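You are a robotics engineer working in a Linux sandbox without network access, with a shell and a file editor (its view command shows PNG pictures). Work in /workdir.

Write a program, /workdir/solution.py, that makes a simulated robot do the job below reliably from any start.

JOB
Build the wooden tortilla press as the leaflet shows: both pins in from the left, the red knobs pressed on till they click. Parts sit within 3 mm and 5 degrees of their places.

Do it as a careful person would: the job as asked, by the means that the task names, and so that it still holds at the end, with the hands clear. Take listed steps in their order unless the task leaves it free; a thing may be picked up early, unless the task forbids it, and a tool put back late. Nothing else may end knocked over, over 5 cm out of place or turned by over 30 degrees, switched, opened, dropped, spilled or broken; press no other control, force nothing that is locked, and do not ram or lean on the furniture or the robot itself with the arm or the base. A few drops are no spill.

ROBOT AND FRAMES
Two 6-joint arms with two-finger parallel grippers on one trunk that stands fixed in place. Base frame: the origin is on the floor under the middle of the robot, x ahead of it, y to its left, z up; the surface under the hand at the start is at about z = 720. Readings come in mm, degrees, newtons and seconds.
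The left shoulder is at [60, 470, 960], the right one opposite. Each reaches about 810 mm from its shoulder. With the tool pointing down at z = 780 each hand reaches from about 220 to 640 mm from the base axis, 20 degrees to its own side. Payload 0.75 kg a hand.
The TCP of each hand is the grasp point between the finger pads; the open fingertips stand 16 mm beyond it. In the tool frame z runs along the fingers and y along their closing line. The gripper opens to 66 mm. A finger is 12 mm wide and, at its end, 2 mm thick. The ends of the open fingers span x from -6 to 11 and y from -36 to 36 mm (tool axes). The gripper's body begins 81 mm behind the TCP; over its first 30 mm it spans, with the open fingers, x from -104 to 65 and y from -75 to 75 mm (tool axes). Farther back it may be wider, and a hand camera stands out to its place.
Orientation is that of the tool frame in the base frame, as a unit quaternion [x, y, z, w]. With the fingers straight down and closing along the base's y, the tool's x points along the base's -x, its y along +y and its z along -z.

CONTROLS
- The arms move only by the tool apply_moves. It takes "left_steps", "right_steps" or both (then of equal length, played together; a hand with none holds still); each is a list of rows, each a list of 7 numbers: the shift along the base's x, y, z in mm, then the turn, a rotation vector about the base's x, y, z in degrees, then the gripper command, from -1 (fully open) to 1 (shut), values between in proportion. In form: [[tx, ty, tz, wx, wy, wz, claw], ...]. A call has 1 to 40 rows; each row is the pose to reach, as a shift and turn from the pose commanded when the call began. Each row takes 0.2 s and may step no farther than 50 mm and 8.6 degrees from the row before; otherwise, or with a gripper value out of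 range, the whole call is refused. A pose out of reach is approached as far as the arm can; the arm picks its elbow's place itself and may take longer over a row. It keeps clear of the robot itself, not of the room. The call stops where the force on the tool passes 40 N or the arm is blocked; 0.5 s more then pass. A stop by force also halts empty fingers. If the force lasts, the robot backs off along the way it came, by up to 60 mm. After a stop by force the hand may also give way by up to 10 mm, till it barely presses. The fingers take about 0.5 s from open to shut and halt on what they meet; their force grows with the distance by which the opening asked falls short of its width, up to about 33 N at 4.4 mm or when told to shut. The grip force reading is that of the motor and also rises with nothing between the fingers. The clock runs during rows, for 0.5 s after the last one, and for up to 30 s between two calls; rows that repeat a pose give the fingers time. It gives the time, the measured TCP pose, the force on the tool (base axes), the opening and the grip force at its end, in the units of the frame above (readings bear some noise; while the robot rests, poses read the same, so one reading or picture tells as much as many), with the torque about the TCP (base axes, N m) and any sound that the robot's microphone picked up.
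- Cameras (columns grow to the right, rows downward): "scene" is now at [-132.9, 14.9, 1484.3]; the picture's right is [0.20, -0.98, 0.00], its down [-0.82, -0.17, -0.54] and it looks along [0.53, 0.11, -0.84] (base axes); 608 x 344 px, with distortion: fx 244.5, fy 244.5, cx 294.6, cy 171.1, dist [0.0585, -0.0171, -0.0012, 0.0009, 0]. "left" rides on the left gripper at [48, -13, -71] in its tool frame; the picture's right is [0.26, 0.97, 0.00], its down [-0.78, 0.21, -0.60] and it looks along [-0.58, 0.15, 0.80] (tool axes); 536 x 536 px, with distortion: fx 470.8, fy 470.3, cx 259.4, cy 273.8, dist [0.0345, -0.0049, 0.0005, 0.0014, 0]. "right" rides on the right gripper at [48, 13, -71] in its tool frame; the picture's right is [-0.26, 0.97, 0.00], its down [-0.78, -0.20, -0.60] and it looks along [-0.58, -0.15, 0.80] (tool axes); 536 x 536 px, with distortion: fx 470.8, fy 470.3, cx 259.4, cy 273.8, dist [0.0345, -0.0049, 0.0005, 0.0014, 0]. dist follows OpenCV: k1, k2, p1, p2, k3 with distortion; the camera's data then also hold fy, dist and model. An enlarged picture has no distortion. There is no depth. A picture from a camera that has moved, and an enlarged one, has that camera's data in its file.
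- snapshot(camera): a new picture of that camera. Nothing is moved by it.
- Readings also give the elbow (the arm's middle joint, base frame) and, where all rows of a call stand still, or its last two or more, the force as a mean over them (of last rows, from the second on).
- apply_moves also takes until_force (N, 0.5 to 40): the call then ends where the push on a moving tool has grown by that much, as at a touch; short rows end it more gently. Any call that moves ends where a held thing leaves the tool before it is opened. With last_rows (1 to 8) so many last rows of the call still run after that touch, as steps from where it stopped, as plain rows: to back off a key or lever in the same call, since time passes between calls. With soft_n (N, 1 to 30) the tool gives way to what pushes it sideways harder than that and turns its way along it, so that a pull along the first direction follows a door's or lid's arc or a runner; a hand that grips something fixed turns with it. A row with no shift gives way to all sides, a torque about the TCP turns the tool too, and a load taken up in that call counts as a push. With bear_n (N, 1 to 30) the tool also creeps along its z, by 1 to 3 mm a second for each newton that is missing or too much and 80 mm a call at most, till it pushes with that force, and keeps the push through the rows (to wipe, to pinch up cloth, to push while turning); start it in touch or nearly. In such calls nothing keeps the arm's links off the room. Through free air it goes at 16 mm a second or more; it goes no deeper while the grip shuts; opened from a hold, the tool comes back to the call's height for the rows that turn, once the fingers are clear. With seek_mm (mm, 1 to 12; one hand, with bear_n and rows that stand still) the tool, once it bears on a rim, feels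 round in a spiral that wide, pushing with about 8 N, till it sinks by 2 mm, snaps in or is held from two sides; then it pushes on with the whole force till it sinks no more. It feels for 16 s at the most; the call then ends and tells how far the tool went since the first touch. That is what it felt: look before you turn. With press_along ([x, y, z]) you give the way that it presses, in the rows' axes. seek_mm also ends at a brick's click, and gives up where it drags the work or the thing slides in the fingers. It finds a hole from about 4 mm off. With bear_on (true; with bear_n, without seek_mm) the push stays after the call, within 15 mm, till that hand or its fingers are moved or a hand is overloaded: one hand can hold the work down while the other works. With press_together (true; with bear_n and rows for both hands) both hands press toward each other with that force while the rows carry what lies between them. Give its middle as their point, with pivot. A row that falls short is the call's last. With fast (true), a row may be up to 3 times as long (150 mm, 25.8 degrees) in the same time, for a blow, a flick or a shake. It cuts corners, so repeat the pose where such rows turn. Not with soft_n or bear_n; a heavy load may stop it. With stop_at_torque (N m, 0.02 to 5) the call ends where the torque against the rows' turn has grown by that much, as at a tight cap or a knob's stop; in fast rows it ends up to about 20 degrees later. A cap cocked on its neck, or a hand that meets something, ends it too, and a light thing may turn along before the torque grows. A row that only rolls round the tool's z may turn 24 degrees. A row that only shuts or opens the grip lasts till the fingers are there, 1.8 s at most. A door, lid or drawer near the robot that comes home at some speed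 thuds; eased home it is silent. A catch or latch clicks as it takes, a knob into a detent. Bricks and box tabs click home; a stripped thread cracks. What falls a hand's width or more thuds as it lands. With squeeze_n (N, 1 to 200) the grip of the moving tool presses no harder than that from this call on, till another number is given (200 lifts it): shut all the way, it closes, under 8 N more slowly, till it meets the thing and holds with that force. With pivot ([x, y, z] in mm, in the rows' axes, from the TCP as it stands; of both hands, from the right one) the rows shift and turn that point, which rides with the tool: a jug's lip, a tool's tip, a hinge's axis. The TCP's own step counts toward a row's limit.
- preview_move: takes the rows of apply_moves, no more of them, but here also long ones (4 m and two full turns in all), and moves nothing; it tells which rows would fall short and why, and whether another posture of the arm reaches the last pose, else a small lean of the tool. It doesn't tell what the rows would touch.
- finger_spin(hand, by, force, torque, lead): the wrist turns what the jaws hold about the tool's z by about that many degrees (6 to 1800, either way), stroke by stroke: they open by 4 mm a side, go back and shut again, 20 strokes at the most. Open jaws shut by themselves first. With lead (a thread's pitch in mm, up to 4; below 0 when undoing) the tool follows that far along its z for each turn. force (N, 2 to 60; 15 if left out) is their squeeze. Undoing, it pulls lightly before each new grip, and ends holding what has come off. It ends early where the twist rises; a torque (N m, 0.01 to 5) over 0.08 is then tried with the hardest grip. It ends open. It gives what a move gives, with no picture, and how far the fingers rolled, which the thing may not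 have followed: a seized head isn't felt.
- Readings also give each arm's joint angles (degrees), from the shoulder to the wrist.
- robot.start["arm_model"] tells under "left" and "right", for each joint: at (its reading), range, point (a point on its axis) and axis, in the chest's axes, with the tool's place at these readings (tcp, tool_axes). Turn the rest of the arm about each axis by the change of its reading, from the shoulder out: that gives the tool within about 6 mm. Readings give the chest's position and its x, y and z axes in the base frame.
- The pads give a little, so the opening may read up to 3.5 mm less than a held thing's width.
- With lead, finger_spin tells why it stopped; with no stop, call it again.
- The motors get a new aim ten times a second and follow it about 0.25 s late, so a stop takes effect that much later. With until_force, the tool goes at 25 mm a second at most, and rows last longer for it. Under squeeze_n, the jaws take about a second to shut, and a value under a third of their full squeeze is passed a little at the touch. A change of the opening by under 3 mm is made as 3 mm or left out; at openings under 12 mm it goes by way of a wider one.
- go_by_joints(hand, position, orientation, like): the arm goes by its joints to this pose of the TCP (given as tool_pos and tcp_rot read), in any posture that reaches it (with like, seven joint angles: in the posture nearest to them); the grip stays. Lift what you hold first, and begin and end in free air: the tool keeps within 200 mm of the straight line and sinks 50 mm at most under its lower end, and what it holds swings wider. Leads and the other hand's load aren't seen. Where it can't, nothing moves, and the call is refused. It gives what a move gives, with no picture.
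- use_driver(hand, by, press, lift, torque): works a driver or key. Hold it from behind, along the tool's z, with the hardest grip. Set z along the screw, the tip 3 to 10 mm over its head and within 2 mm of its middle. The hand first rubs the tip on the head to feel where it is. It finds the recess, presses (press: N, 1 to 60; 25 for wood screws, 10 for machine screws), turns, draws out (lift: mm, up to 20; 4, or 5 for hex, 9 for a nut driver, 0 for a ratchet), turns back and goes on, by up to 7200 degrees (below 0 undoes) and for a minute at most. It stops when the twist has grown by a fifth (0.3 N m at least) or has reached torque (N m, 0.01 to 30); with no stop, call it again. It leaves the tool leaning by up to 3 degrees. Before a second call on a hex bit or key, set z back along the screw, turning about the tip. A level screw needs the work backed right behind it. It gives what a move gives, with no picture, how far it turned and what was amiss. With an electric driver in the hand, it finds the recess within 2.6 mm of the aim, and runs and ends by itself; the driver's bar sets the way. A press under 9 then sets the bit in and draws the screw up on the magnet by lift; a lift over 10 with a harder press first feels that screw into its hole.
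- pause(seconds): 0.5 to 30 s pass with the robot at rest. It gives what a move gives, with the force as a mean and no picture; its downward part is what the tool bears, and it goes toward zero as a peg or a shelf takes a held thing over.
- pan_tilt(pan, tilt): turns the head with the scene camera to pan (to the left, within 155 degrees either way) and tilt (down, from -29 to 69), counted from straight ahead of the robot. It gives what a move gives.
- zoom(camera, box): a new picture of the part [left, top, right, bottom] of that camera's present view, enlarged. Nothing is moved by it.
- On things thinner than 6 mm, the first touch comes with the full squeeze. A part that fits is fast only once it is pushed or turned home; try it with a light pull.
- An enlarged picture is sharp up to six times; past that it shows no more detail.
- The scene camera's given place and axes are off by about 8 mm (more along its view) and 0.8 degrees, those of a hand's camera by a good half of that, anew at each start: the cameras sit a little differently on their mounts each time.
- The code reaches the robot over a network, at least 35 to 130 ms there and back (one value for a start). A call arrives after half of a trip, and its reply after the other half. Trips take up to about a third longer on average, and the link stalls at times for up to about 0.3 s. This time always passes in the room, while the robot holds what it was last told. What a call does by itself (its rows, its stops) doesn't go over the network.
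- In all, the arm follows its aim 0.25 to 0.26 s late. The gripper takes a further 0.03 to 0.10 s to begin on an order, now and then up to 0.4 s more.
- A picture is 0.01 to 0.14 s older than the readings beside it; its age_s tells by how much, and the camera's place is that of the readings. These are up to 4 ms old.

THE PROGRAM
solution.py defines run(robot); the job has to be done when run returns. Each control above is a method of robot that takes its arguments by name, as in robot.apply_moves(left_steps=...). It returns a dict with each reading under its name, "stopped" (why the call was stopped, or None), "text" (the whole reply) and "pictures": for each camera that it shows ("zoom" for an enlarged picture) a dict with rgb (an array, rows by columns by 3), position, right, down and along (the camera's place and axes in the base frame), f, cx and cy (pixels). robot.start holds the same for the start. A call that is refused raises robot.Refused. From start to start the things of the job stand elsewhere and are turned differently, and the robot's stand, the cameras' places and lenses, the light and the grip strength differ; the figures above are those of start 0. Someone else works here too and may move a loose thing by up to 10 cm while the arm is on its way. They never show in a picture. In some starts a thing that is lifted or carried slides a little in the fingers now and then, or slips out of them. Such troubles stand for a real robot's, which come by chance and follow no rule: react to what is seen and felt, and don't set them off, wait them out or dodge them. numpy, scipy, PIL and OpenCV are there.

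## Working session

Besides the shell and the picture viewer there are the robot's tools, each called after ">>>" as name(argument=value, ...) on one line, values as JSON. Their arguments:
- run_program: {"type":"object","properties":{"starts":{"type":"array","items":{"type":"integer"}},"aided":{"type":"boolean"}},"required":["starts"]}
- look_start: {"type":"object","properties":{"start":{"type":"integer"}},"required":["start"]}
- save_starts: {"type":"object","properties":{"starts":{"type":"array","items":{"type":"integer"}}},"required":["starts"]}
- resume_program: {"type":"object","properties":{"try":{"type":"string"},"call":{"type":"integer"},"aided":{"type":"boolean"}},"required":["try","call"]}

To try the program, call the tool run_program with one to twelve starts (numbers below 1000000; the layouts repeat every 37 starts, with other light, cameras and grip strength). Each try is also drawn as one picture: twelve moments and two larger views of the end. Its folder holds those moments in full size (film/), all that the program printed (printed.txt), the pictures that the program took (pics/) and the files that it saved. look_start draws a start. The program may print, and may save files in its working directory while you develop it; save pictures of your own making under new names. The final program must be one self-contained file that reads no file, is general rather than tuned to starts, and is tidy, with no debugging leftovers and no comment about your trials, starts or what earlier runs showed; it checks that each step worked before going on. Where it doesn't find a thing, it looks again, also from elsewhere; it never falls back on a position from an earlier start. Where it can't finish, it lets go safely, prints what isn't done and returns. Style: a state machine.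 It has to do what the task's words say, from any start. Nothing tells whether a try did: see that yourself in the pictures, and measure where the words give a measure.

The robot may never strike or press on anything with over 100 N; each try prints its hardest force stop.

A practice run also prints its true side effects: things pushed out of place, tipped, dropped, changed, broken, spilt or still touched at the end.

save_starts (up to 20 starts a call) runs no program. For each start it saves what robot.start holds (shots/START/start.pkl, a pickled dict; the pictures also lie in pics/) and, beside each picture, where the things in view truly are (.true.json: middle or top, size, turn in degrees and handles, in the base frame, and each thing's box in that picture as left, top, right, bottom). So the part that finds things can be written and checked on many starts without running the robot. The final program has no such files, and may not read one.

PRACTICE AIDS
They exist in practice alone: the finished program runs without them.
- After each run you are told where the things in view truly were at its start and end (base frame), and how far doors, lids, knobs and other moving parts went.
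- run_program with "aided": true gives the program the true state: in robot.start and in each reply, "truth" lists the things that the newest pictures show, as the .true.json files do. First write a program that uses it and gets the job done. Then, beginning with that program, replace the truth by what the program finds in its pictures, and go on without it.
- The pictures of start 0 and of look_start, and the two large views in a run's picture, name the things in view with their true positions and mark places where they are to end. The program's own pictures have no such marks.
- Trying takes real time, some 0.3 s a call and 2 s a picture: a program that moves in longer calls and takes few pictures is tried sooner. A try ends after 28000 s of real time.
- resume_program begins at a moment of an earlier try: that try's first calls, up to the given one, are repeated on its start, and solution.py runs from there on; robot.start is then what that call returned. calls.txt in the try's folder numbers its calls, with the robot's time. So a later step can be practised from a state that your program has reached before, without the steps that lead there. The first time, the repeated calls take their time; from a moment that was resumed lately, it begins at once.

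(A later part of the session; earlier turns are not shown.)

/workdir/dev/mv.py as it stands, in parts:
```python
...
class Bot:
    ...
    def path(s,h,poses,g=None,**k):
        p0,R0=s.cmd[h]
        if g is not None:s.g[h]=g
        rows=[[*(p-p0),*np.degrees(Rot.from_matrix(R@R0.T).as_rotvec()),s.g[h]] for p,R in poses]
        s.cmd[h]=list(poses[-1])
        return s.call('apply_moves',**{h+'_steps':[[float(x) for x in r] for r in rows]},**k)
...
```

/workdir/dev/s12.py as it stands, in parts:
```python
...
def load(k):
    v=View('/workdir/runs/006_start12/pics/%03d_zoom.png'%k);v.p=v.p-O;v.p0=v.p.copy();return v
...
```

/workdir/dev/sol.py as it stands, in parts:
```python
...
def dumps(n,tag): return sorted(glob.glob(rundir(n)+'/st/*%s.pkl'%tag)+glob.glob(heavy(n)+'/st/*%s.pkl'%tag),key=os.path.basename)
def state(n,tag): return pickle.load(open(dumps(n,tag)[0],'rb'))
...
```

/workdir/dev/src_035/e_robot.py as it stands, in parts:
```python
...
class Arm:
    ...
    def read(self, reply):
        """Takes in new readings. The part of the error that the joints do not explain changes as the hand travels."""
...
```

View /workdir/runs/035_start20/film.png

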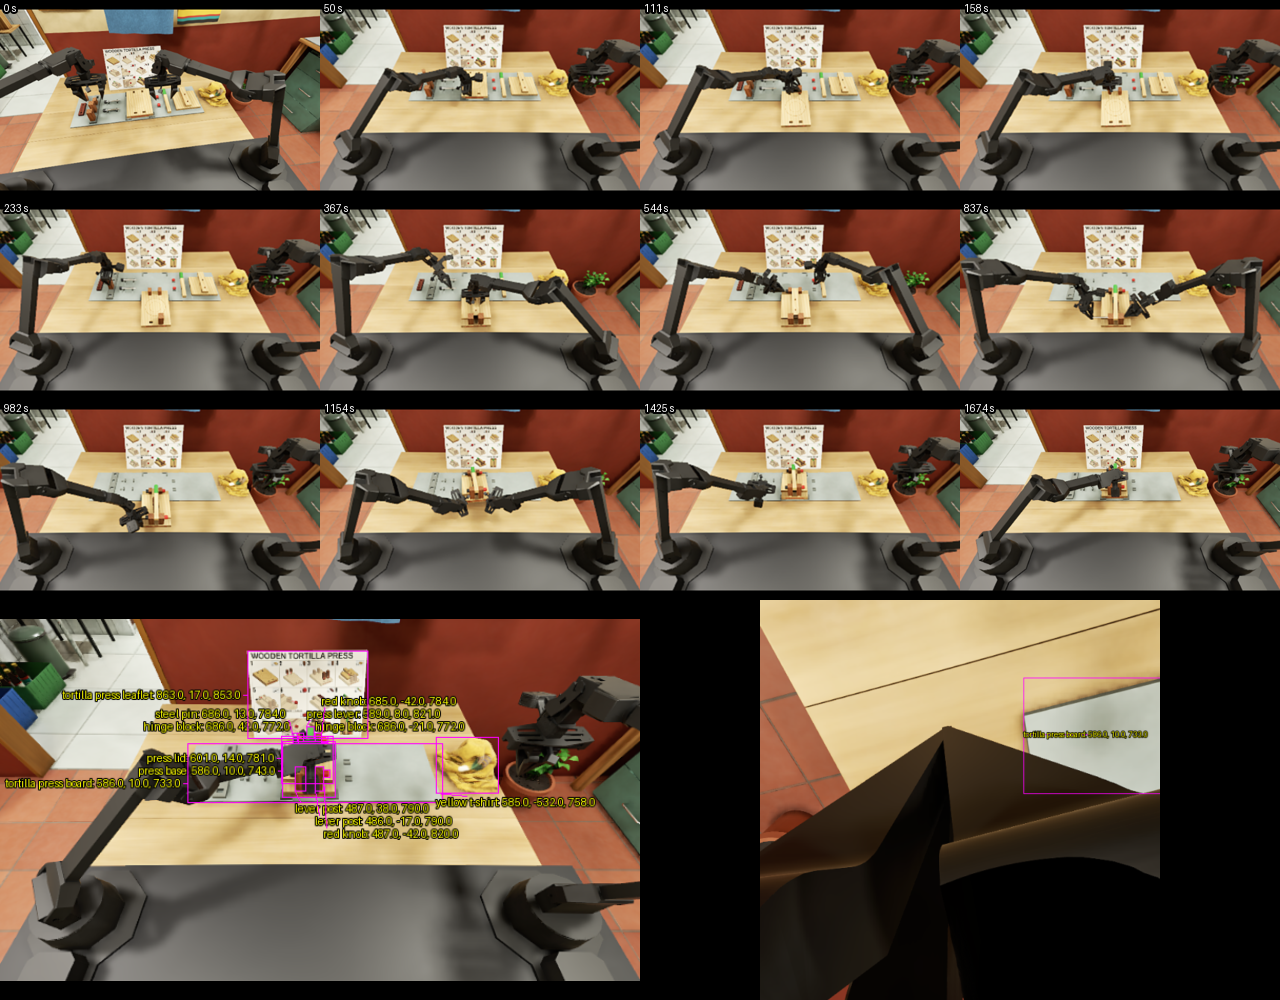

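```bash
cd /workdir/dev; cat > t_tu.py <<'EOF'
"t_tu.py RUN : believed sideways offsets (hinge pin, lever pin, lid, bar, lever) before the return and at each true_up after its inspection"
from sol import *
import re
for d in sorted(glob.glob('/workdir/runs/%s_*'%sys.argv[1])):
    run='%d_%s'%(int(sys.argv[1]),d.split('start')[1]); fs=dumps(run,''); looks=[f for f in fs if '/look' in f]
    L=open(d+'/dev.txt').read().split('\n'); marks=[(int(l.split()[0]),l.split()[3]) for l in L if '=====' in l and l.split()[3] in('return_base','true_up','report')]
    if not marks: continue
    def row(job):
        P={s.name:p for s,p in job.placed.items()}
        return '('+' '.join('%.1f'%(P[k].local[1,3]-o) for k,o in (('hinge pin',43.5),('lever pin',43.5),('lid',0),('pressure bar',0),('lever',0)) if k in P)+' x%.1f)'%(P['lever'].local[0,3]-1 if 'lever' in P else 0)
    out=[row(state(run,'return_base')),'ret%d'%sum(m[1]=='return_base' for m in marks)]
    for n,name in marks:
        if name=='return_base': continue
        c=[f for f in looks if int(os.path.basename(f)[4:8])>n]
        if len(c)>3: out.append('%d'%n+row(pickle.load(open(c[3],'rb'))[0]))
    print(run,*out)
EOF
python3 t_tu.py 035; python3 ret.py 035 20 21 22 23 24 25 26 27 28 29 | cut -c1-420
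```

```text
35_20 (0.2 -3.0 0.9 1.0 -3.5 x0.9) ret7 999(0.1 0.7 1.6 1.9 3.7 x0.2) 1033(0.4 0.5 -1.2 -1.4 1.7 x0.5) 1057(0.2 0.9 -1.2 -2.2 1.9 x0.3) 1095(0.4 1.1 3.5 4.2 5.3 x0.4)
35_21 (0.7 -1.0 1.1 1.2 -0.9 x-0.8) ret7 880(0.2 0.2 -1.1 -1.7 -3.4 x-0.8) 908(0.2 1.0 -1.1 -1.3 -1.0 x-1.0) 913(-0.0 1.0 -1.2 -1.3 -1.0 x-1.0)
35_22 (0.4 -1.4 -0.7 -0.1 -1.5 x0.1) ret7 927(-0.1 0.7 -1.3 -2.0 -2.0 x-1.0) 959(-0.1 0.9 0.9 0.8 -0.3 x-0.9) 964(-0.0 0.7 1.0 0.7 -0.4 x-0.8)
35_23 (-0.1 -1.5 -1.2 -1.0 -1.6 x-0.0) ret3 784(0.4 0.8 -1.3 -1.5 -1.4 x-0.1) 788(0.3 0.6 -1.3 -1.6 -1.4 x-0.0)
35_24 (0.7 -2.1 -1.1 -0.8 -2.5 x-0.1) ret3 822(0.4 0.8 -1.2 -1.3 -1.3 x-0.4) 826(0.7 1.0 -1.2 -1.1 -1.2 x-0.6)
35_25 (0.0 -2.0 1.2 1.7 -3.0 x-0.2) ret16 1171(-0.1 0.3 1.3 2.6 -1.2 x0.9) 1224(0.4 0.2 -2.6 -2.7 -3.6 x0.6) 1263(0.1 0.5 -0.5 -0.2 -2.0 x0.6) 1286(0.0 0.8 -0.5 0.0 0.6 x0.6) 1291(-0.1 0.8 -0.5 -0.1 0.7 x0.5)
35_26 (1.1 -1.4 -0.2 -0.7 -1.8 x0.4) ret9 1084(0.6 0.4 -0.0 0.3 -1.5 x0.2) 1088(0.1 0.5 -0.0 0.3 -1.4 x0.1)
35_27 (0.0 -2.4 -0.9 -0.7 -0.5 x-0.1) ret5 847(0.0 0.7 -0.9 -0.0 -1.1 x0.5) 851(0.2 0.6 -0.9 1.0 -1.1 x0.4)
35_28 (-0.1 -1.7 -0.7 -0.3 -1.0 x0.6) ret3 765(0.6 0.8 -0.7 -0.5 -1.0 x-0.2) 769(0.2 0.8 -0.7 -0.5 -1.0 x0.1)
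35_29 (0.7 -3.3 -1.0 -1.3 -3.5 x0.2) ret3 745(0.4 0.4 -1.0 -0.5 -2.2 x-0.5) 769(0.5 0.7 -1.0 -1.3 -0.8 x-0.6) 774(0.4 0.5 -1.0 -1.4 -0.8 x-0.6)
== 35_20
687: >-204(-9.5,-5.0) LR3>-182(-13.5,-2.1) LR5>-148(-13.4,-1.2) 
726: LR4>-109(-16.2,-1.8) LR4>-90(-16.3,2.8) LR6>-70(-14.8,4.8) LR6>-53(-12.2,5.8) LR3>-46(-12.5,8.4) LR5>-38(-12.4,10.9) 
783: L1>-38(-13.2,10.8) L5>-38(-13.5,5.8) L5>-37(-13.5,4.9) L8>-37(-13.6,3.8) 
835: LR4>-32(-14.2,5.4) LR6>-28(-12.0,3.1) LR8>-25(-10.2,0.1) LR5>-22(-8.9,-0.5) LR9>-18(-8.3,-0.4) LR6>-11(-7.8,0.0) 
910: R1>-11(-7.8,0.1) R3>-12(-3.3,0.7) R6>-13(-0.1,0.9) 
947: LR4>-5(0.1,0.7) LR10>-2(0.3,0.4) LR5>0(0.3,-0.2) 
993: 
== 35_21
585: >-202(-3.0,-4.2) LR5>-186(1.9,-0.9) LR4>-148(10.3,1.3) 
621: LR4>-109(8.6,5.1) LR3>-90(15.0,-5.6) LR4>-71(11.8,-7.8) LR4>-55(9.8,-10.3) LR4>-46(9.7,-12.2) 
665: R1>-46(9.8,-12.0) R3>-47(9.9,-4.8) R1>-46(10.2,-4.5) R1>-46(10.2,-4.5) R1>-46(10.3,-4.3) 
701: LR3>-39(10.7,-6.2) LR5>-32(10.5,-8.0) LR5>-29(8.2,-4.4) LR6>-26(7.1,-2.7) 
750: R1>-26(7.4,-2.6) R5>-26(8.2,-0.2) R9>-26(8.3,-0.2) R9>-27(8.5,-0.2) 
799: LR5>-22(4.3,0.3) LR9>-18(3.2,0.2) LR7>-12(1.5,0.3) LR4>-5(0.3,0.3) LR4>-1(0.1,0.6) LR10>1(-0.2,0.9) 
874: 
== 35_22
637: >-200(0.1,-2.0) LR4>-184(4.9,-1.6) LR6>-149(10.0,-0.1) 
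674: LR4>-109(7.3,2.7) LR2>-91(12.6,-7.5) LR4>-72(11.3,-10.4) LR6>-56(10.6,-11.8) 
712: R1>-55(10.7,-11.5) R5>-54(11.0,-6.9) R5>-54(11.3,-4.5) R1>-54(11.4,-4.0) 
750: LR5>-47(13.0,-6.7) LR7>-39(13.2,-7.5) LR7>-32(12.9,-7.5) LR5>-27(10.3,-1.7) LR5>-24(9.0,0.1) LR5>-21(7.6,0.1) LR7>-18(7.5,0.0) LR7>-11(7.1,-0.0) 
839: L1>-11(7.1,0.0) L3>-12(0.9,-1.2) L4>-12(0.2,-1.3) 
875: LR4>-5(-0.5,-1.2) LR5>-2(-0.4,-0.9) LR5>1(-0.6,-0.6) 
921: 
== 35_23
629: >-161(7.2,-4.1) LR7>-151(11.5,-4.2) 
665: LR6>-111(11.7,-4.7) LR9>-89(14.7,-2.8) LR7>-70(14.1,-0.3) LR5>-54(11.9,-0.9) LR7>-45(11.3,-4.0) LR2>-38(11.7,-1.9) LR6>-31(11.9,-1.1) LR6>-26(7.9,0.4) LR8>-23(4.6,0.5) LR4>-18(1.4,0.3) LR3>-11(-1.2,0.2) LR3>-5(-1.4,-0.1) LR2>-2(-1.2,0.8) LR2>0(-1.0,0.9) 
780: 
== 35_24
678: >-156(-0.4,-4.8) LR4>-150(0.5,-2.5) 
709: LR4>-111(10.6,4.7) LR6>-89(14.3,-1.4) LR7>-69(12.7,-1.2) LR4>-55(12.7,-3.5) LR6>-45(12.4,-3.2) LR3>-38(13.0,-2.5) LR6>-31(13.1,-1.5) LR5>-26(9.6,0.2) LR4>-22(6.0,0.2) LR3>-19(4.4,0.2) LR3>-11(0.6,0.3) LR3>-5(-0.5,0.4) LR3>-2(-0.9,0.4) LR6>1(0.3,0.4) 
818: 
== 35_25
645: >-209(-2.1,-0.4) LR4>-182(-10.0,-2.9) LR3>-147(-10.6,1.8)  STOP stopped in row 5 (right hand): the force on the tool p 
682: LR5>-110(-9.9,-10.1) LR6>-90(-5.8,-9.8) LR5>-71(-3.1,-11.7) LR4>-56(-2.1,-14.0) 
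728: R2>-55(-2.5,-13.6) R4>-56(0.4,-3.9) 
756: LR3>-47(2.0,-6.0) LR6>-39(1.8,-7.1) LR3>-32(2.1,-8.1) 
798: R1>-32(1.9,-8.0) R6>-32(1.6,-6.4) R8>-30(1.1,-2.9) 
835: R2>-30(1.1,-2.6) R4>-30(1.1,-2.3) R4>-29(1.1,-2.0) 
867: R2>-29(1.1,-1.9) R4>-29(1.0,-1.7) R3>-29(1.1,-1.4) 
896: R2>-29(1.0,-1.2) R4>-29(1.0,-1.1) R3>-29(1.1,-0.8) 
924: R2>-29(1.1,-0.6) R4>-29(0.9,-0.4) R4>-29(0.7,-0.3) 
955: R2>-29(0.8,-0.1) R4>-29(0.8,-0.0) R3>-29(0.7,0.2) 
983: R2>-29(0.7,0.3) R4>-29(0.7,0.4) R3>-29(0.7,0.4) 
1012: R1>-29(0.6,0.5) R4>-29(0.6,0.5) R3>-29(0.5,0.4) 
1039: R1>-29(0.5,0.5) R4>-29(0.6,0.4) R3>-29(0.7,0.5) 
1066: R2>-29(0.6,0.5) R4>-29(0.7,0.5) R3>-29(0.6,0.5) 
1096: LR6>-25(0.8,-1.1) LR6>-17(-0.3,-0.6) LR5>-11(-0.4,-0.5) LR5>-5(-0.6,-0.2) LR6>-2(-0.5,-0.3) LR7>1(-1.0,0.1) 
1165: 
== 35_26
716: >-206(-6.2,-5.2) LR7>-182(-14.5,-2.0) LR3>-148(-14.6,1.7) 
753: LR5>-110(-11.0,3.2) LR6>-91(-11.8,8.2) LR5>-70(-9.9,9.8) LR6>-55(-9.7,10.4) LR7>-46(-9.2,10.9) 
812: L2>-46(-9.2,11.2) L3>-43(-7.2,2.2) 
839: LR8>-39(-8.4,2.8) LR4>-32(-9.6,4.3) LR6>-28(-8.1,2.2) LR5>-26(-7.0,1.0) LR4>-25(-7.4,1.2) 
900: L2>-26(-7.7,1.2) L8>-26(-8.3,0.6) L7>-26(-8.6,-0.9) L6>-25(-8.7,-0.9) L5>-25(-8.7,-0.8) 
959: LR4>-22(-6.1,-0.8) LR7>-19(-5.0,-0.8) LR7>-11(-3.7,-0.7) LR4>-5(-2.6,-0.6) 
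1012: R1>-5(-2.7,-0.6) R2>-6(-2.7,-0.6) R7>-5(0.1,0.3) 
1044: LR5>-2(-0.0,0.6) LR4>1(0.0,0.6) 
1078: 
== 35_27
622: >-159(5.2,-3.0) LR5>-151(5.7,-0.8) 
652: LR4>-111(9.4,8.2) LR4>-90(14.6,3.6) LR7>-70(15.5,-1.4) LR5>-55(14.7,-2.2) LR5>-46(14.7,-3.2) LR3>-39(14.3,-3.4) LR5>-31(14.5,-3.0) LR4>-28(12.2,0.4) LR7>-24(8.7,0.4) LR8>-16(3.0,0.6) LR7>-11(3.7,0.5) LR4>-4(4.2,0.4) 
753: L1>-5(4.4,0.4) L6>-5(1.5,-0.4) L7>-5(1.0,-0.7) L2>-5(0.8,-0.9) L5>-5(0.5,-0.8) L1>-5(0.4,-0.8) 
805: LR5>-2(0.4,-0.8) LR4>1(-0.1,-0.9) 
841: 
== 35_28
620: >-161(1.1,-3.2) LR2>-149(5.5,-4.0) 
652: LR6>-110(12.6,-3.0) LR5>-90(15.5,-4.5) LR3>-70(14.6,-4.4) LR4>-55(11.3,-3.1) LR2>-46(12.2,-3.4) LR4>-38(12.6,-2.8) LR2>-31(12.9,-2.4) LR7>-26(9.6,0.2) LR7>-21(6.2,0.1) LR3>-19(4.3,0.1) LR3>-12(0.1,-0.7) LR5>-4(-1.1,-0.6) LR5>-2(-1.1,-0.4) LR11>-0(-0.2,-0.2) 
761: 
== 35_29
582: >-166(4.4,0.4) LR5>-150(8.7,1.5) 
613: LR4>-107(12.9,-0.5) LR2>-90(15.6,-4.4) LR7>-70(15.7,-2.2) LR2>-55(17.9,-2.3) LR9>-45(15.0,-2.0) LR9>-39(13.9,-3.7) LR6>-32(13.2,-3.4) LR5>-28(11.3,0.2) LR6>-24(6.9,0.3) LR7>-20(2.6,0.3) LR7>-12(-0.7,0.4) LR8>-5(-1.2,0.1) LR9>-1(-0.4,0.2) LR3>1(-0.4,0.4) 
741: 
```

```bash
cd /workdir; ls; ls dev; wc -l src/*.py; du -sh /workdir
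```

```text
__pycache__
dev
mont.py
pics
runs
shots
solution.py
src
start0
t1.py
t2.py
t3.py
tab.py
a1.py
a2.py
ba.py
build.sh
cfg.py
crops.py
e1.py
e2.py
e3.py
e4.py
ed.py
f1.py
f2.pkl
f2.py
f3.pkl
f3.py
fake.py
fnd.py
fresh.sh
k1.py
kin.py
lg.py
meas.py
mv.py
off.py
p1.py
p2.py
pl1.py
pl2.py
pl3.py
pl4.py
plot.py
q1.py
q2.py
q3.py
relook.py
res.sh
ret.py
rp.py
s.sh
s12.py
s13.py
shape.py
show.sh
sol.py
src_033
src_035
stash.sh
t10.py
t_bar.py
t_col.py
t_conv.py
t_conv2.py
t_cred.py
t_env.py
t_find.py
t_find2.py
t_hand.py
t_inn.py
t_insp.py
t_lever.py
t_lift.py
t_lp.py
t_mount.py
t_p2.py
t_pick.py
t_pin.py
t_pinch.py
t_ret.py
t_ret2.py
t_sh.py
t_slide.py
t_snap.py
t_snap2.py
t_tip.py
t_truth.py
t_tu.py
t_watch.py
tc.py
tc2.py
undef.py
x1.py
x2.py
x3.py
x4.py
   149 src/a_geometry.py
   241 src/b_shapes.py
   348 src/c_vision.py
    86 src/d_search.py
   458 src/e_robot.py
   245 src/f_bench.py
   186 src/g_grasps.py
   892 src/h_job.py
    64 src/z_dev.py
  2669 total
464M	/workdir
```

```bash
cd /workdir; cat src/h_job.py | head -450
```

```text
# ------------------------------------------------------------------------------------------------ the leaflet

class Mating(NamedTuple):
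    """How a kind of part goes to its seat, in the base's axes."""
    hand: str  # the arm that usually does it
    way: np.ndarray  # the direction in which the part goes home
    nose: np.ndarray  # the point of the part that has to be right
    gates: list  # offsets from the seat, in free air, at which the part is lined up
    stages: list  # distances from the seat, in touch, at which the progress is checked
    stride: float = 6  # the longest push, which also limits the force where the part sticks
    slack: float = 1.5  # how far short of its seat the part may be let go


MATINGS = {"block": Mating("left", -Z, -TENON * Z, [36 * Z, 18 * Z], [8, 0]),
           "post": Mating("left", -Z, -TENON * Z, [36 * Z, 18 * Z], [8, 0]),
           "lid": Mating("right", -Z, LID_HOLE, [12 * X + 97 * Z, 50 * Z], [36, 17, 5, 0]),
           "bar": Mating("left", -Z, 0 * Z, [32 * Z, 13 * Z], [3, 0]),
           "lever": Mating("right", -Z, LEVER_HOLE, [58 * Z, 38 * Z], [18, 5, 0]),
           "pin": Mating("left", -Y, -PIN_LENGTH * Y, [125 * Y, 103 * Y], [80, 52, 19, 0], 9.5, 6),
           "knob": Mating("right", Y, 0 * Y, [-33 * Y, -15 * Y], [5])}
# These parts lie flat on what is under them, and nothing but their pin fixes them lengthwise.
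SLIDING = ("lid", "lever")
# They have hardly any play between their uprights, so they go in on a slant. For each: the angle, the middle of its
# underside between the uprights, and how far it is from its seat when that is level with their tops.
SLANTS = {"lid": (12, LID_HOLE - 10.6 * Z, 26.6), "lever": (18, LEVER_HOLE - 12 * Z, 28.0)}
# How far a seated part may give when it is touched: blocks and posts rock in their mortises.
PLAY = {**dict.fromkeys(("block", "post"), spread((0.15, 0.15, 0.25), (1.0, 0.6, 0.5))),
        **dict.fromkeys(SLIDING, spread((0.4, 0.3, 0.02), (0.02, 0.02, 0.2))),
        "bar": spread(0.12, 0.2), "knob": spread(0.12, 0.25)}
# How far from its place a seated part is looked for when nothing is taken for known.
AFRESH = {**dict.fromkeys(("block", "post"), spread((0.5, 0.7, 0.1), (1.2, 0.6, 1))),
          **dict.fromkeys(("lid", "bar", "lever"), spread((1, 2, 0.1), (0.5, 0.2, 1.3))),
          "pin": spread((0.5, 2, 0.3), 0.4), "knob": spread(0.3, 0.4)}
SIDEWAYS = spread(Y, X + Z)  # the part of that which the head's camera can judge by itself
# The point of a part that later parts have to meet.
MEETINGS = {"block": BLOCK_HOLE, "post": POST_HOLE, "lid": np.array([-25.0, 0, 38]), "lever": LEVER_HOLE, "pin": -PIN_LENGTH * Y}


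class Step(NamedTuple):
    """A step of the leaflet: where the part's origin belongs in the base's axes, and the steps whose parts guide it."""
    name: str
    kind: str
    place: tuple
    guides: tuple = ()


STEPS = [RIGHT_BLOCK := Step("right hinge block", "block", (100, -31.5, 0)),
         LEFT_BLOCK := Step("left hinge block", "block", (100, 31.5, 0)),
         RIGHT_POST := Step("right lever post", "post", (-100, -27.5, 0)),
         LEFT_POST := Step("left lever post", "post", (-100, 27.5, 0)),
         LID := Step("lid", "lid", (15.8, 0, 0), (RIGHT_BLOCK, LEFT_BLOCK)),
         HINGE_PIN := Step("hinge pin", "pin", (100, 42.5, 28.2), (LEFT_BLOCK, LID, RIGHT_BLOCK)),
         Step("hinge knob", "knob", (100, -44.7, 28.2), (HINGE_PIN,)),
         BAR := Step("pressure bar", "bar", (-9.3, 0, 45.2), (LID,)),
         LEVER := Step("lever", "lever", (1, 0, 64.2), (RIGHT_POST, LEFT_POST)),
         LEVER_PIN := Step("lever pin", "pin", (-100, 42.5, 64.5), (LEFT_POST, LEVER, RIGHT_POST)),
         LEVER_KNOB := Step("lever knob", "knob", (-100, -44.7, 64.5), (LEVER_PIN,))]


# ------------------------------------------------------------------------------------------------ the job

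DRAWN_EDGE = 255.0  # the base's near edge comes this far toward the robot
ATTEMPTS = 8
# Where on the table, in the board's axes, a missing part is searched for, and how far forward and inward the camera looks.
REGIONS = [(20, 330, 10), (0, -220, 10), (-200, 170, 0), (-200, -170, 0), (-60, 0, 20), (-190, 400, 0), (-190, -400, 0)]
SIGHTS = [(0.45, 0.35), (0.15, 0.7), (0.7, 0.1)]


class State(enum.Enum):
    SURVEY = enum.auto()
    DRAW_BASE = enum.auto()
    NEXT_STEP = enum.auto()
    PICK = enum.auto()
    SET_ASIDE = enum.auto()
    MATE = enum.auto()
    PUSH_HOME = enum.auto()
    RETURN_BASE = enum.auto()
    TRUE_UP = enum.auto()
    LET_GO = enum.auto()
    REPORT = enum.auto()
    DONE = enum.auto()


class Job:
    """The state machine. Each state is a method that does its work, checks it, and names the next state."""

    def __init__(self, robot):
        self.rig = Rig(robot)
        self.bench, self.belief = Bench(self.rig), self.rig.belief
        self.base = self.bench.base
        self.state, self.step, self.arm = State.SURVEY, STEPS[0], self.rig.left
        self.placed, self.clicked, self.attempts = {}, set(), collections.Counter()
        self.eyes, self.exits, self.missed, self.slack = [], {}, set(), 0.0

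    def run(self):
        # For each state: its work, the state to go on with after trouble, and the one to go on with when it is given up.
        table = {State.SURVEY: (self.survey, State.SURVEY, State.REPORT),
                 State.DRAW_BASE: (self.draw_base, State.DRAW_BASE, State.RETURN_BASE),
                 State.NEXT_STEP: (self.next_step, State.NEXT_STEP, State.LET_GO),
                 State.PICK: (self.pick, State.NEXT_STEP, State.LET_GO),
                 State.SET_ASIDE: (self.set_aside, State.NEXT_STEP, State.LET_GO),
                 State.MATE: (self.mate, State.NEXT_STEP, State.LET_GO),
                 State.PUSH_HOME: (self.push_home, State.NEXT_STEP, State.LET_GO),
                 State.LET_GO: (self.let_go, State.LET_GO, State.RETURN_BASE),
                 State.RETURN_BASE: (self.return_base, State.RETURN_BASE, State.TRUE_UP),
                 State.TRUE_UP: (self.true_up, State.TRUE_UP, State.REPORT),
                 State.REPORT: (self.report, State.REPORT, State.DONE)}
        while self.state is not State.DONE:
            work, retry, give_up = table[self.state]
            key = (self.state, self.step)
            self.attempts[key] += 1
            if self.attempts[key] > ATTEMPTS * {State.NEXT_STEP: 3, State.RETURN_BASE: 3}.get(self.state, 1):
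                self.state = give_up
                continue
            try:
                self.state = work()
            except Exception as trouble:
                print(f"{self.state.name.lower()} ({self.step.name}): {trouble}")
                self.state = retry
            self.withdraw()

    # ---------------------------------------------------------------- looking

    def look(self, at, arms=None, width=260):
        """Looks at a spot with the head and with the hands. Gives the views and the share of each body's edges found."""
        views = [self.rig.shoot(arm, at, width) for arm in (None, *(self.eyes if arms is None else arms))]
        return views, self.bench.fit(views)

    def loosen_press(self, moved):
        self.belief.loosen(self.base, moved * spread((1, 1, 0.15), (0.1, 0.2, 0.4)))
        for step, part in self.placed.items():
            if step.kind == "pin":
                self.thread(step, part, 0, 0.4 * moved)
            else:
                self.belief.loosen(part, moved * PLAY[part.kind] * (1 if self.eyes else SIDEWAYS))

    def look_at_base(self, at, moved):
        """Looks at a spot of the press, which may have been moved by some millimetres, or by more if the views do not fit."""
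        self.loosen_press(moved)
        saved = self.belief.save()
        views, shares = self.look(at, width=300)
        for _ in range(2):
            if shares.get(self.base, 1) < 0.85:
                self.loosen_press(1.5)
                shares = self.bench.fit(views)
        if shares.get(self.base, 1) < 0.7:
            self.belief.restore(saved)
            shares = self.bench.find_base(views)
        pinned = {guide for step in self.placed if step.kind == "pin" for guide in step.guides}
        for step, part in self.placed.items():
            if shares.get(part, 1) > 0.6:
                continue
            least = max(self.bench.merit(part, views, shares) + 0.1, 0.35)
            seated = [(self.seat(step), spread(1.2, 1.2), pose(part.middle))]
            if step.kind != "pin" and self.bench.choose(part, views, seated, part.parent, least):
                continue
            if shares[part] < 0.45:
                self.belief.loosen(part, spread(1.5, 1.5))
            if step.kind != "pin" and step not in pinned | self.clicked and self.bench.merit(part, views, shares, 1) < -0.1:
                self.find_nearby(part, views)
        return views, shares

    def find_nearby(self, part, views):
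        """Looks for a part close to where it was put. If it is not there, its step is to be done again."""
        if not self.bench.choose(part, views, [(part.pose, spread(4, 5), pose(part.middle))], part.parent, 0.35):
            part.known, self.placed = False, {step: other for step, other in self.placed.items() if other is not part}
            raise Trouble(f"the {part.kind} is not where it was put")

    def watch(self, moved):
        """Looks at the part in the working hand and at what lies round it. Tells whether it is still held as it was."""
        arm, part = self.arm, self.arm.held
        self.check_hold(arm)
        before = part.local
        self.belief.loosen(part, (0.4 + moved) * spread((0.5, 0.1, 0.5), (0.15, 0.8, 0.15)), arm.pose)
        views, shares = self.look_at_base(carry(part.pose, MATINGS[part.kind].nose), moved)
        threaded = part.kind == "pin" and apart(part.pose, self.seat(self.step))[0] < 75
        if shares.get(part, 0) < 0.85 and not threaded and not self.bench.find_in_hand(arm, views, shares):
            raise Trouble(f"the {part.kind} is not to be seen in the hand")
        distance, angle = mismatch(part.kind, before, part.local)
        return distance < 6 and angle < 7

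    def check_hold(self, arm):
        if arm.held and abs(arm.gap + 1.5 - arm.grasp.width) > 4.5:
            part, arm.held = arm.held, None
            self.belief.put(part, self.bench.board, part.pose, spread(1, 1))
            part.known = False
            raise Trouble(f"the {part.kind} has slipped from the fingers")

    def search(self, parts, centre, radius, sights):
        """Looks at a region from one side after another, till the parts are found."""
        arm = self.rig.left if centre[1] > self.bench.board.at[1] else self.rig.right
        self.rig.park(self.rig.other(arm))
        for forward_share, inward_share in sights:
            if (T := self.rig.vantage(arm, centre, (forward_share, -inward_share * arm.side, -1), 380)) is None:
                continue
            self.rig.travel(arm, T)
            views, _ = self.look(centre, [arm], 350)
            self.find(parts, views, centre, radius)
            if all(part.known for part in parts):
                return

    def find(self, parts, views, centre, radius):
        for part in parts:
            part.known = part.known or self.bench.find_in_stock(part, views)
        for part in parts:
            part.known = part.known or self.bench.find_in_stock(part, views) or self.bench.find(part, views, centre, radius)

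    def follow_up(self, views, shares, wanted):
        """Searches for loose parts that are not where they were. Tells whether all is as it was."""
        same = True
        for part in self.bench.parts:
            amiss = shares.get(part, 0) < 0.65 if part is wanted else shares.get(part, 1) < 0.25
            if amiss and part.root is self.rig.room and part not in self.placed.values():
                before = part.pose
                distance, angle = mismatch(part.kind, before, part.pose) if self.bench.find_again(part, views) else (np.inf, 0)
                same = same and distance < 4 and angle < 5
        return same

    def locate(self):
        """The parts that could serve the present step.

        A part that has gone missing is searched for where it was, so that no hand runs into it; if the step needs it, all over.
        """
        parts = [part for part in self.bench.parts if part.kind == self.step.kind and part not in self.placed.values()]
        mating, seat, board = MATINGS[self.step.kind], self.seat(self.step), self.bench.board.pose
        for part in self.bench.parts:
            if not part.known and part in parts and mismatch(part.kind, part.pose, seat)[0] < length(mating.gates[0]) + 30:
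                views, _ = self.look_at_base(seat[:3, 3], 1)
                guesses = [(seat @ pose(-depth * mating.way), spread(3, 3), seat) for depth in range(0, int(length(mating.gates[-1])), 8)]
                self.bench.choose(part, views, guesses, self.base, 0.45)
            if part.known:
                self.missed.discard(part)
            elif part in parts or part not in self.missed:
                self.missed.add(part)
                self.search([part], np.r_[part.middle[:2], board[2, 3] + 10], 170, SIGHTS)
        for centre in carry(board, REGIONS):
            if not any(part.known for part in parts):
                self.search(parts[:1], centre, 170, SIGHTS[:2])
        near = [part for part in parts if part.known and mismatch(part.kind, part.pose, seat)[0] < 30]
        return near or [part for part in parts if part.known]

    # ---------------------------------------------------------------- seats

    def seat(self, step, guides=None):
        """The pose that a step's part should have, given where the parts that guide it truly are."""
        offset, guides = np.zeros(3), [guide for guide in guides or step.guides if guide in self.placed]
        for guide in guides:
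            offset += (carry(self.placed[guide].local, MEETINGS[guide.kind]) - MEETINGS[guide.kind] - guide.place) / len(guides)
        return self.base.pose @ pose(step.place + offset * (1, step.kind != "pin", 1))

    def misfit(self, step, part):
        """How far a part is short of its seat, how far its nose is beside it, and by how much the part is turned."""
        mating, seat = MATINGS[step.kind], self.seat(step)
        points = np.array([SHAPES[step.kind].middle, mating.nose])
        middle, nose = points - carry(inv(seat) @ part.pose, points)
        return middle @ mating.way, length(np.cross(nose, mating.way)), mismatch(part.kind, part.pose, seat)[1]

    def sits(self, step, part, tolerance):
        short, aside, angle = self.misfit(step, part)
        if step.kind in ("pin", "knob"):
            return short < tolerance if step.kind == "pin" else step in self.clicked
        return abs(short) < tolerance and aside < tolerance and angle < 4.5

    def thread(self, step, pin, on, doubt):
        """Notes that a pin lies in its holes and has gone further by `on`, which adds to the doubt about its depth."""
        T = self.seat(step) @ pose((self.misfit(step, pin)[0] - on) * Y - 0.5 * Z)
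        doubt = np.sqrt(doubt**2 + self.belief.doubt(pin, self.base, pin.at)[1, 1])
        self.belief.put(pin, self.base, T, spread((0.5, doubt, 0.4), 0.4), T @ pose(-42.5 * Y))

    def berth(self):
        """Where the hand needs room to hold the step's part: at its seat, but a pin's head meets a leaning upright sooner."""
        if self.step.kind != "pin":
            return self.seat(self.step)
        guide = self.step.guides[0]
        lean = carry(self.placed[guide].local, MEETINGS[guide.kind] + 15 * Z)[1] - guide.place[1]
        return self.seat(self.step) @ pose(max(lean, 0) * Y)

    def gates(self):
        return [self.base.pose[:3, :3] @ gate for gate in MATINGS[self.step.kind].gates]

    def way(self, kind):
        return self.base.pose[:3, :3] @ MATINGS[kind].way

    # ---------------------------------------------------------------- getting clear

    def withdraw(self, *arms):
        """Takes hands out of tight places by the ways noted for them, opening those that hold nothing."""
        for arm in arms or list(self.exits):
            opening, poses = self.exits.pop(arm, (None, []))
            try:
                self.check_hold(arm)
            except Trouble as trouble:
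                print(trouble)
            try:
                if opening and not arm.held and arm.opening < opening - 1:
                    self.rig.grip(arm, opening)
                if poses:
                    self.rig.follow(arm, *poses, step=8)
            except (Trouble, self.rig.robot.Refused) as trouble:
                print(f"drawing back: {trouble}")

    def release(self, stance, part, parent):
        """Lets go of a part and draws back. Unless its place has been noted for sure, it is looked for where it was let go."""
        arm, doubtful = stance.arm, part.parent is stance.arm.tool
        back = standoff(part.kind, inv(part.pose) @ arm.pose)
        if doubtful:
            self.belief.put(part, parent, part.pose, spread(1.0, 1.5), pose(part.middle))
        arm.held, self.exits[arm] = None, (stance.opening, [arm.pose @ pose(-back * Z)])
        self.withdraw(arm)
        views, shares = self.look_at_base(part.middle, 0.5)
        if doubtful and self.bench.merit(part, views, shares) < 0.35:
            self.find_nearby(part, views)

    def set_fingers(self, body, points, way, ahead=0 * X, keep_off=()):
        """Sets shut fingers on a body, ready to push along `way`; `points` gives each arm's point in the body's axes.

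        Two hands keep to their own sides of a screen thought between them.
        """
        relative, spot = {}, carry(body.pose, list(points.values())).mean(axis=0)
        for arm, point in points.items():
            screen = [("screen", pose(spot, (90 - 90 * arm.side) * Z))] * (len(points) - 1)
            T = touching(self.rig, arm, body, carry(body.pose, point), way, ahead, [*keep_off, *screen])
            relative[arm], arm.opening = inv(body.pose) @ T, 0
            self.rig.travel(arm, shifted(T, 45 * Z - 7 * way))
            self.eyes = [*dict.fromkeys([*self.eyes, arm])]
        self.look_at_base(spot, 0.3)
        for arm in points:
            T = body.pose @ relative[arm]
            self.note_exit(arm, T, way)
            self.rig.follow(arm, shifted(T, -6 * way), step=8)
            self.rig.settle(arm, shifted(T, -5 * way), way=way)
        self.look_at_base(spot, 0.3)
        self.rig.press({arm: (body.pose @ relative[arm], FINGERTIP, way) for arm in points}, 0, 1)

    def note_exit(self, arm, T, way):
        self.exits[arm] = (None, [shifted(T, -6 * way), shifted(T, 45 * Z - 7 * way)])

    def shove(self, moves, way, first, most):
        """Pushes on with the fingers that are set, each by its shift. Gives the shifts that were made."""
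        before = {arm: carry(arm.pose, FINGERTIP) for arm in moves}
        self.rig.press({arm: (shifted(arm.pose, by), FINGERTIP, way) for arm, by in moves.items()}, first, most, 0.5)
        for arm in moves:
            self.note_exit(arm, arm.pose, way)
        return {arm: carry(arm.pose, FINGERTIP) - before[arm] for arm in moves}

    # ---------------------------------------------------------------- the states

    def survey(self):
        """Finds the board and the parts, and how the cameras sit on the hands."""
        rig, bench = self.rig, self.bench
        attempt = self.attempts[self.state, self.step] - 1
        rig.anchor()
        rig.move({arm: arm.swing(arm.q, inverse(arm.side, PARK[arm.name])) for arm in rig.arms})
        rig.turn_head((0, 10, -10)[attempt % 3], 52 - 3 * (attempt // 3))
        if self.look(bench.board.at, [], 650)[1].get(bench.board, 0) < 0.4:
            raise Trouble("the board is not to be seen")
        views = [rig.shoot(None, carry(bench.board.pose, (0, -230, 10)), 330)]
        for arm in rig.arms:
            sight = (0.5 - 0.15 * (attempt % 3), -(0.4 - 0.2 * (attempt % 2)) * arm.side, -1)
            T = rig.vantage(arm, carry(bench.board.pose, (-20, (160 - 10 * attempt) * arm.side, 10)), sight, 360)
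            rig.travel(arm, T if T is not None else PARK[arm.name])
        for arm in rig.arms:
            views.append(rig.shoot(arm))
            arm.sighted = arm.sighted or rig.fit_camera_mount(arm, views[-1])
            if not arm.sighted:
                raise Trouble(f"the {arm.name} camera does not show its fingers well")
        saved = self.belief.save()
        found = self.belief.fit(views, bench.things + rig.left.fingers + rig.right.fingers, (1.3, 0.5, 0.2))
        if min(found.get((view, self.base), (0, 0))[1] for view in views[1:]) < 0.8:
            self.belief.restore(saved)
            raise Trouble("the hands' pictures do not match the board")
        for side, centre in ((-1, (0, -230, 10)), (1, (20, 340, 20))):
            parts = [part for part in bench.parts if SIDES[MATINGS[part.kind].hand] == side]
            for part in parts:
                part.known = part.known or (side < 0 and bench.find_in_stock(part, views))
            if not all(part.known for part in parts):
                self.search(parts, carry(bench.board.pose, centre), 185, SIGHTS)
        return State.DRAW_BASE

    def draw_base(self):
        """Pinches the wall between a near mortise and the base's edge, lifts it over the brackets and draws it near."""
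        rig, bench, board = self.rig, self.bench, self.bench.board
        goal = DRAWN_EDGE + 120 - board.at[0]
        if bench.along < goal + 15:
            return State.NEXT_STEP
        options = []
        for arm, lean in itertools.product(rig.arms, (0, 4, 8, 12, 17)):
            wall, rotation = np.array([-113.75, (28 - lean / 6) * arm.side, -9.5]), pointing(-90 * arm.side, lean)
            grasp = shifted(rotation, wall - carry(rotation, FINGERTIP))
            options.append((arm.strain(self.base.pose @ grasp) + lean / 12, arm, wall, grasp))
        _, arm, wall, grasp = min(options, key=lambda option: option[0])
        rig.park(rig.other(arm))
        self.eyes, arm.opening = [arm], 21.5
        rig.travel(arm, self.base.pose @ shifted(grasp, 45 * Z))
        for height in (45, 16):
            rig.settle(arm, self.base.pose @ shifted(grasp, height * Z), tolerance=1.5)
            self.look_at_base(carry(self.base.pose, wall), 0)
        rig.settle(arm, self.base.pose @ shifted(grasp, 13 * Z), tolerance=0.7, way=Z)
        self.exits[arm] = (21.5, [shifted(arm.pose, 25 * Z)])
        if rig.press({arm: (self.base.pose @ grasp, FINGERTIP, -Z)}, 0, 2) > 3:
            raise Trouble("the finger does not go into the mortise")
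        rig.grip(arm, 0)
        if not 8 < arm.gap < 16:
            raise Trouble("the fingers have missed the base")
        level, poses = board.at[2] + BRACKET_HEIGHT + BASE_THICKNESS + wall[2], []
        for along in np.linspace(min(bench.along, -2), goal, 12):
            spot = carry(board.pose @ resting_base(along), wall)
            height = max(spot[2] + np.interp(along, (-112, 0), (1, 5)), level)
            poses.append(pose(np.r_[spot[:2], height], np.interp(along, (-112, 0), (1.5, 3)) * Y) @ shifted(grasp, -wall))
        try:
            start = carry(arm.pose, FINGERTIP)
            lifted = shifted(poses[0], start + (carry(poses[0], FINGERTIP) - start) * Z + X - carry(poses[0], FINGERTIP))
            if rig.press({arm: (lifted, FINGERTIP, Z)}, 4, 16, 2) > 4:
                spot = start
            else:
                rig.move({arm: arm.line(*poses[1:], step=7)}, {arm: (FINGERTIP, 3 * Z - 2 * X)})
                spot = carry(board.pose @ resting_base(carry(inv(board.pose) @ arm.pose, FINGERTIP)[0] + 116), wall)
            rig.press({arm: (shifted(arm.pose, (spot - carry(arm.pose, FINGERTIP)) * Z), FINGERTIP, -Z)}, -2, 1, 2)
        finally:
            self.exits[arm] = (21.5, [shifted(arm.pose, 14 * Z), shifted(arm.pose, (10, 0, 50))])
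            tip = carry(inv(board.pose) @ arm.pose, FINGERTIP)
            T = shifted(board.pose @ resting_base(tip[0] + 116), (tip[1] - wall[1]) * Y)
            self.belief.put(self.base, board, T, spread((3, 3, 1), (0.5, 1, 2)))
        self.withdraw()
        self.look_at_base(self.base.at, 0)
        return State.DRAW_BASE

    def next_step(self):
        """Goes through the leaflet to the first step that is not done. The latest part must suit the one to come."""
        self.eyes = []
        for step in STEPS:
            self.step = step
            if step not in self.placed:
                self.arm = next((arm for arm in self.rig.arms if arm.held and arm.held.kind == step.kind), None)
                return State.MATE if self.arm else State.PICK
            latest = step == list(self.placed)[-1]
            if not self.sits(step, self.placed[step], 2.8):
                if step.kind == "pin" or (step.kind == "knob" and self.misfit(step, self.placed[step])[1] < 6):
                    return State.PUSH_HOME
                if latest:
                    del self.placed[step]
                    return State.NEXT_STEP
        return State.RETURN_BASE

    def plan(self, parts):
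        """The part to take and the stance in which to take it: straight to its seat if that is easy, else by a rest."""
        mating, options = MATINGS[self.step.kind], []
        usual = [arm for arm in self.rig.arms if arm.name == mating.hand and not arm.held]
```

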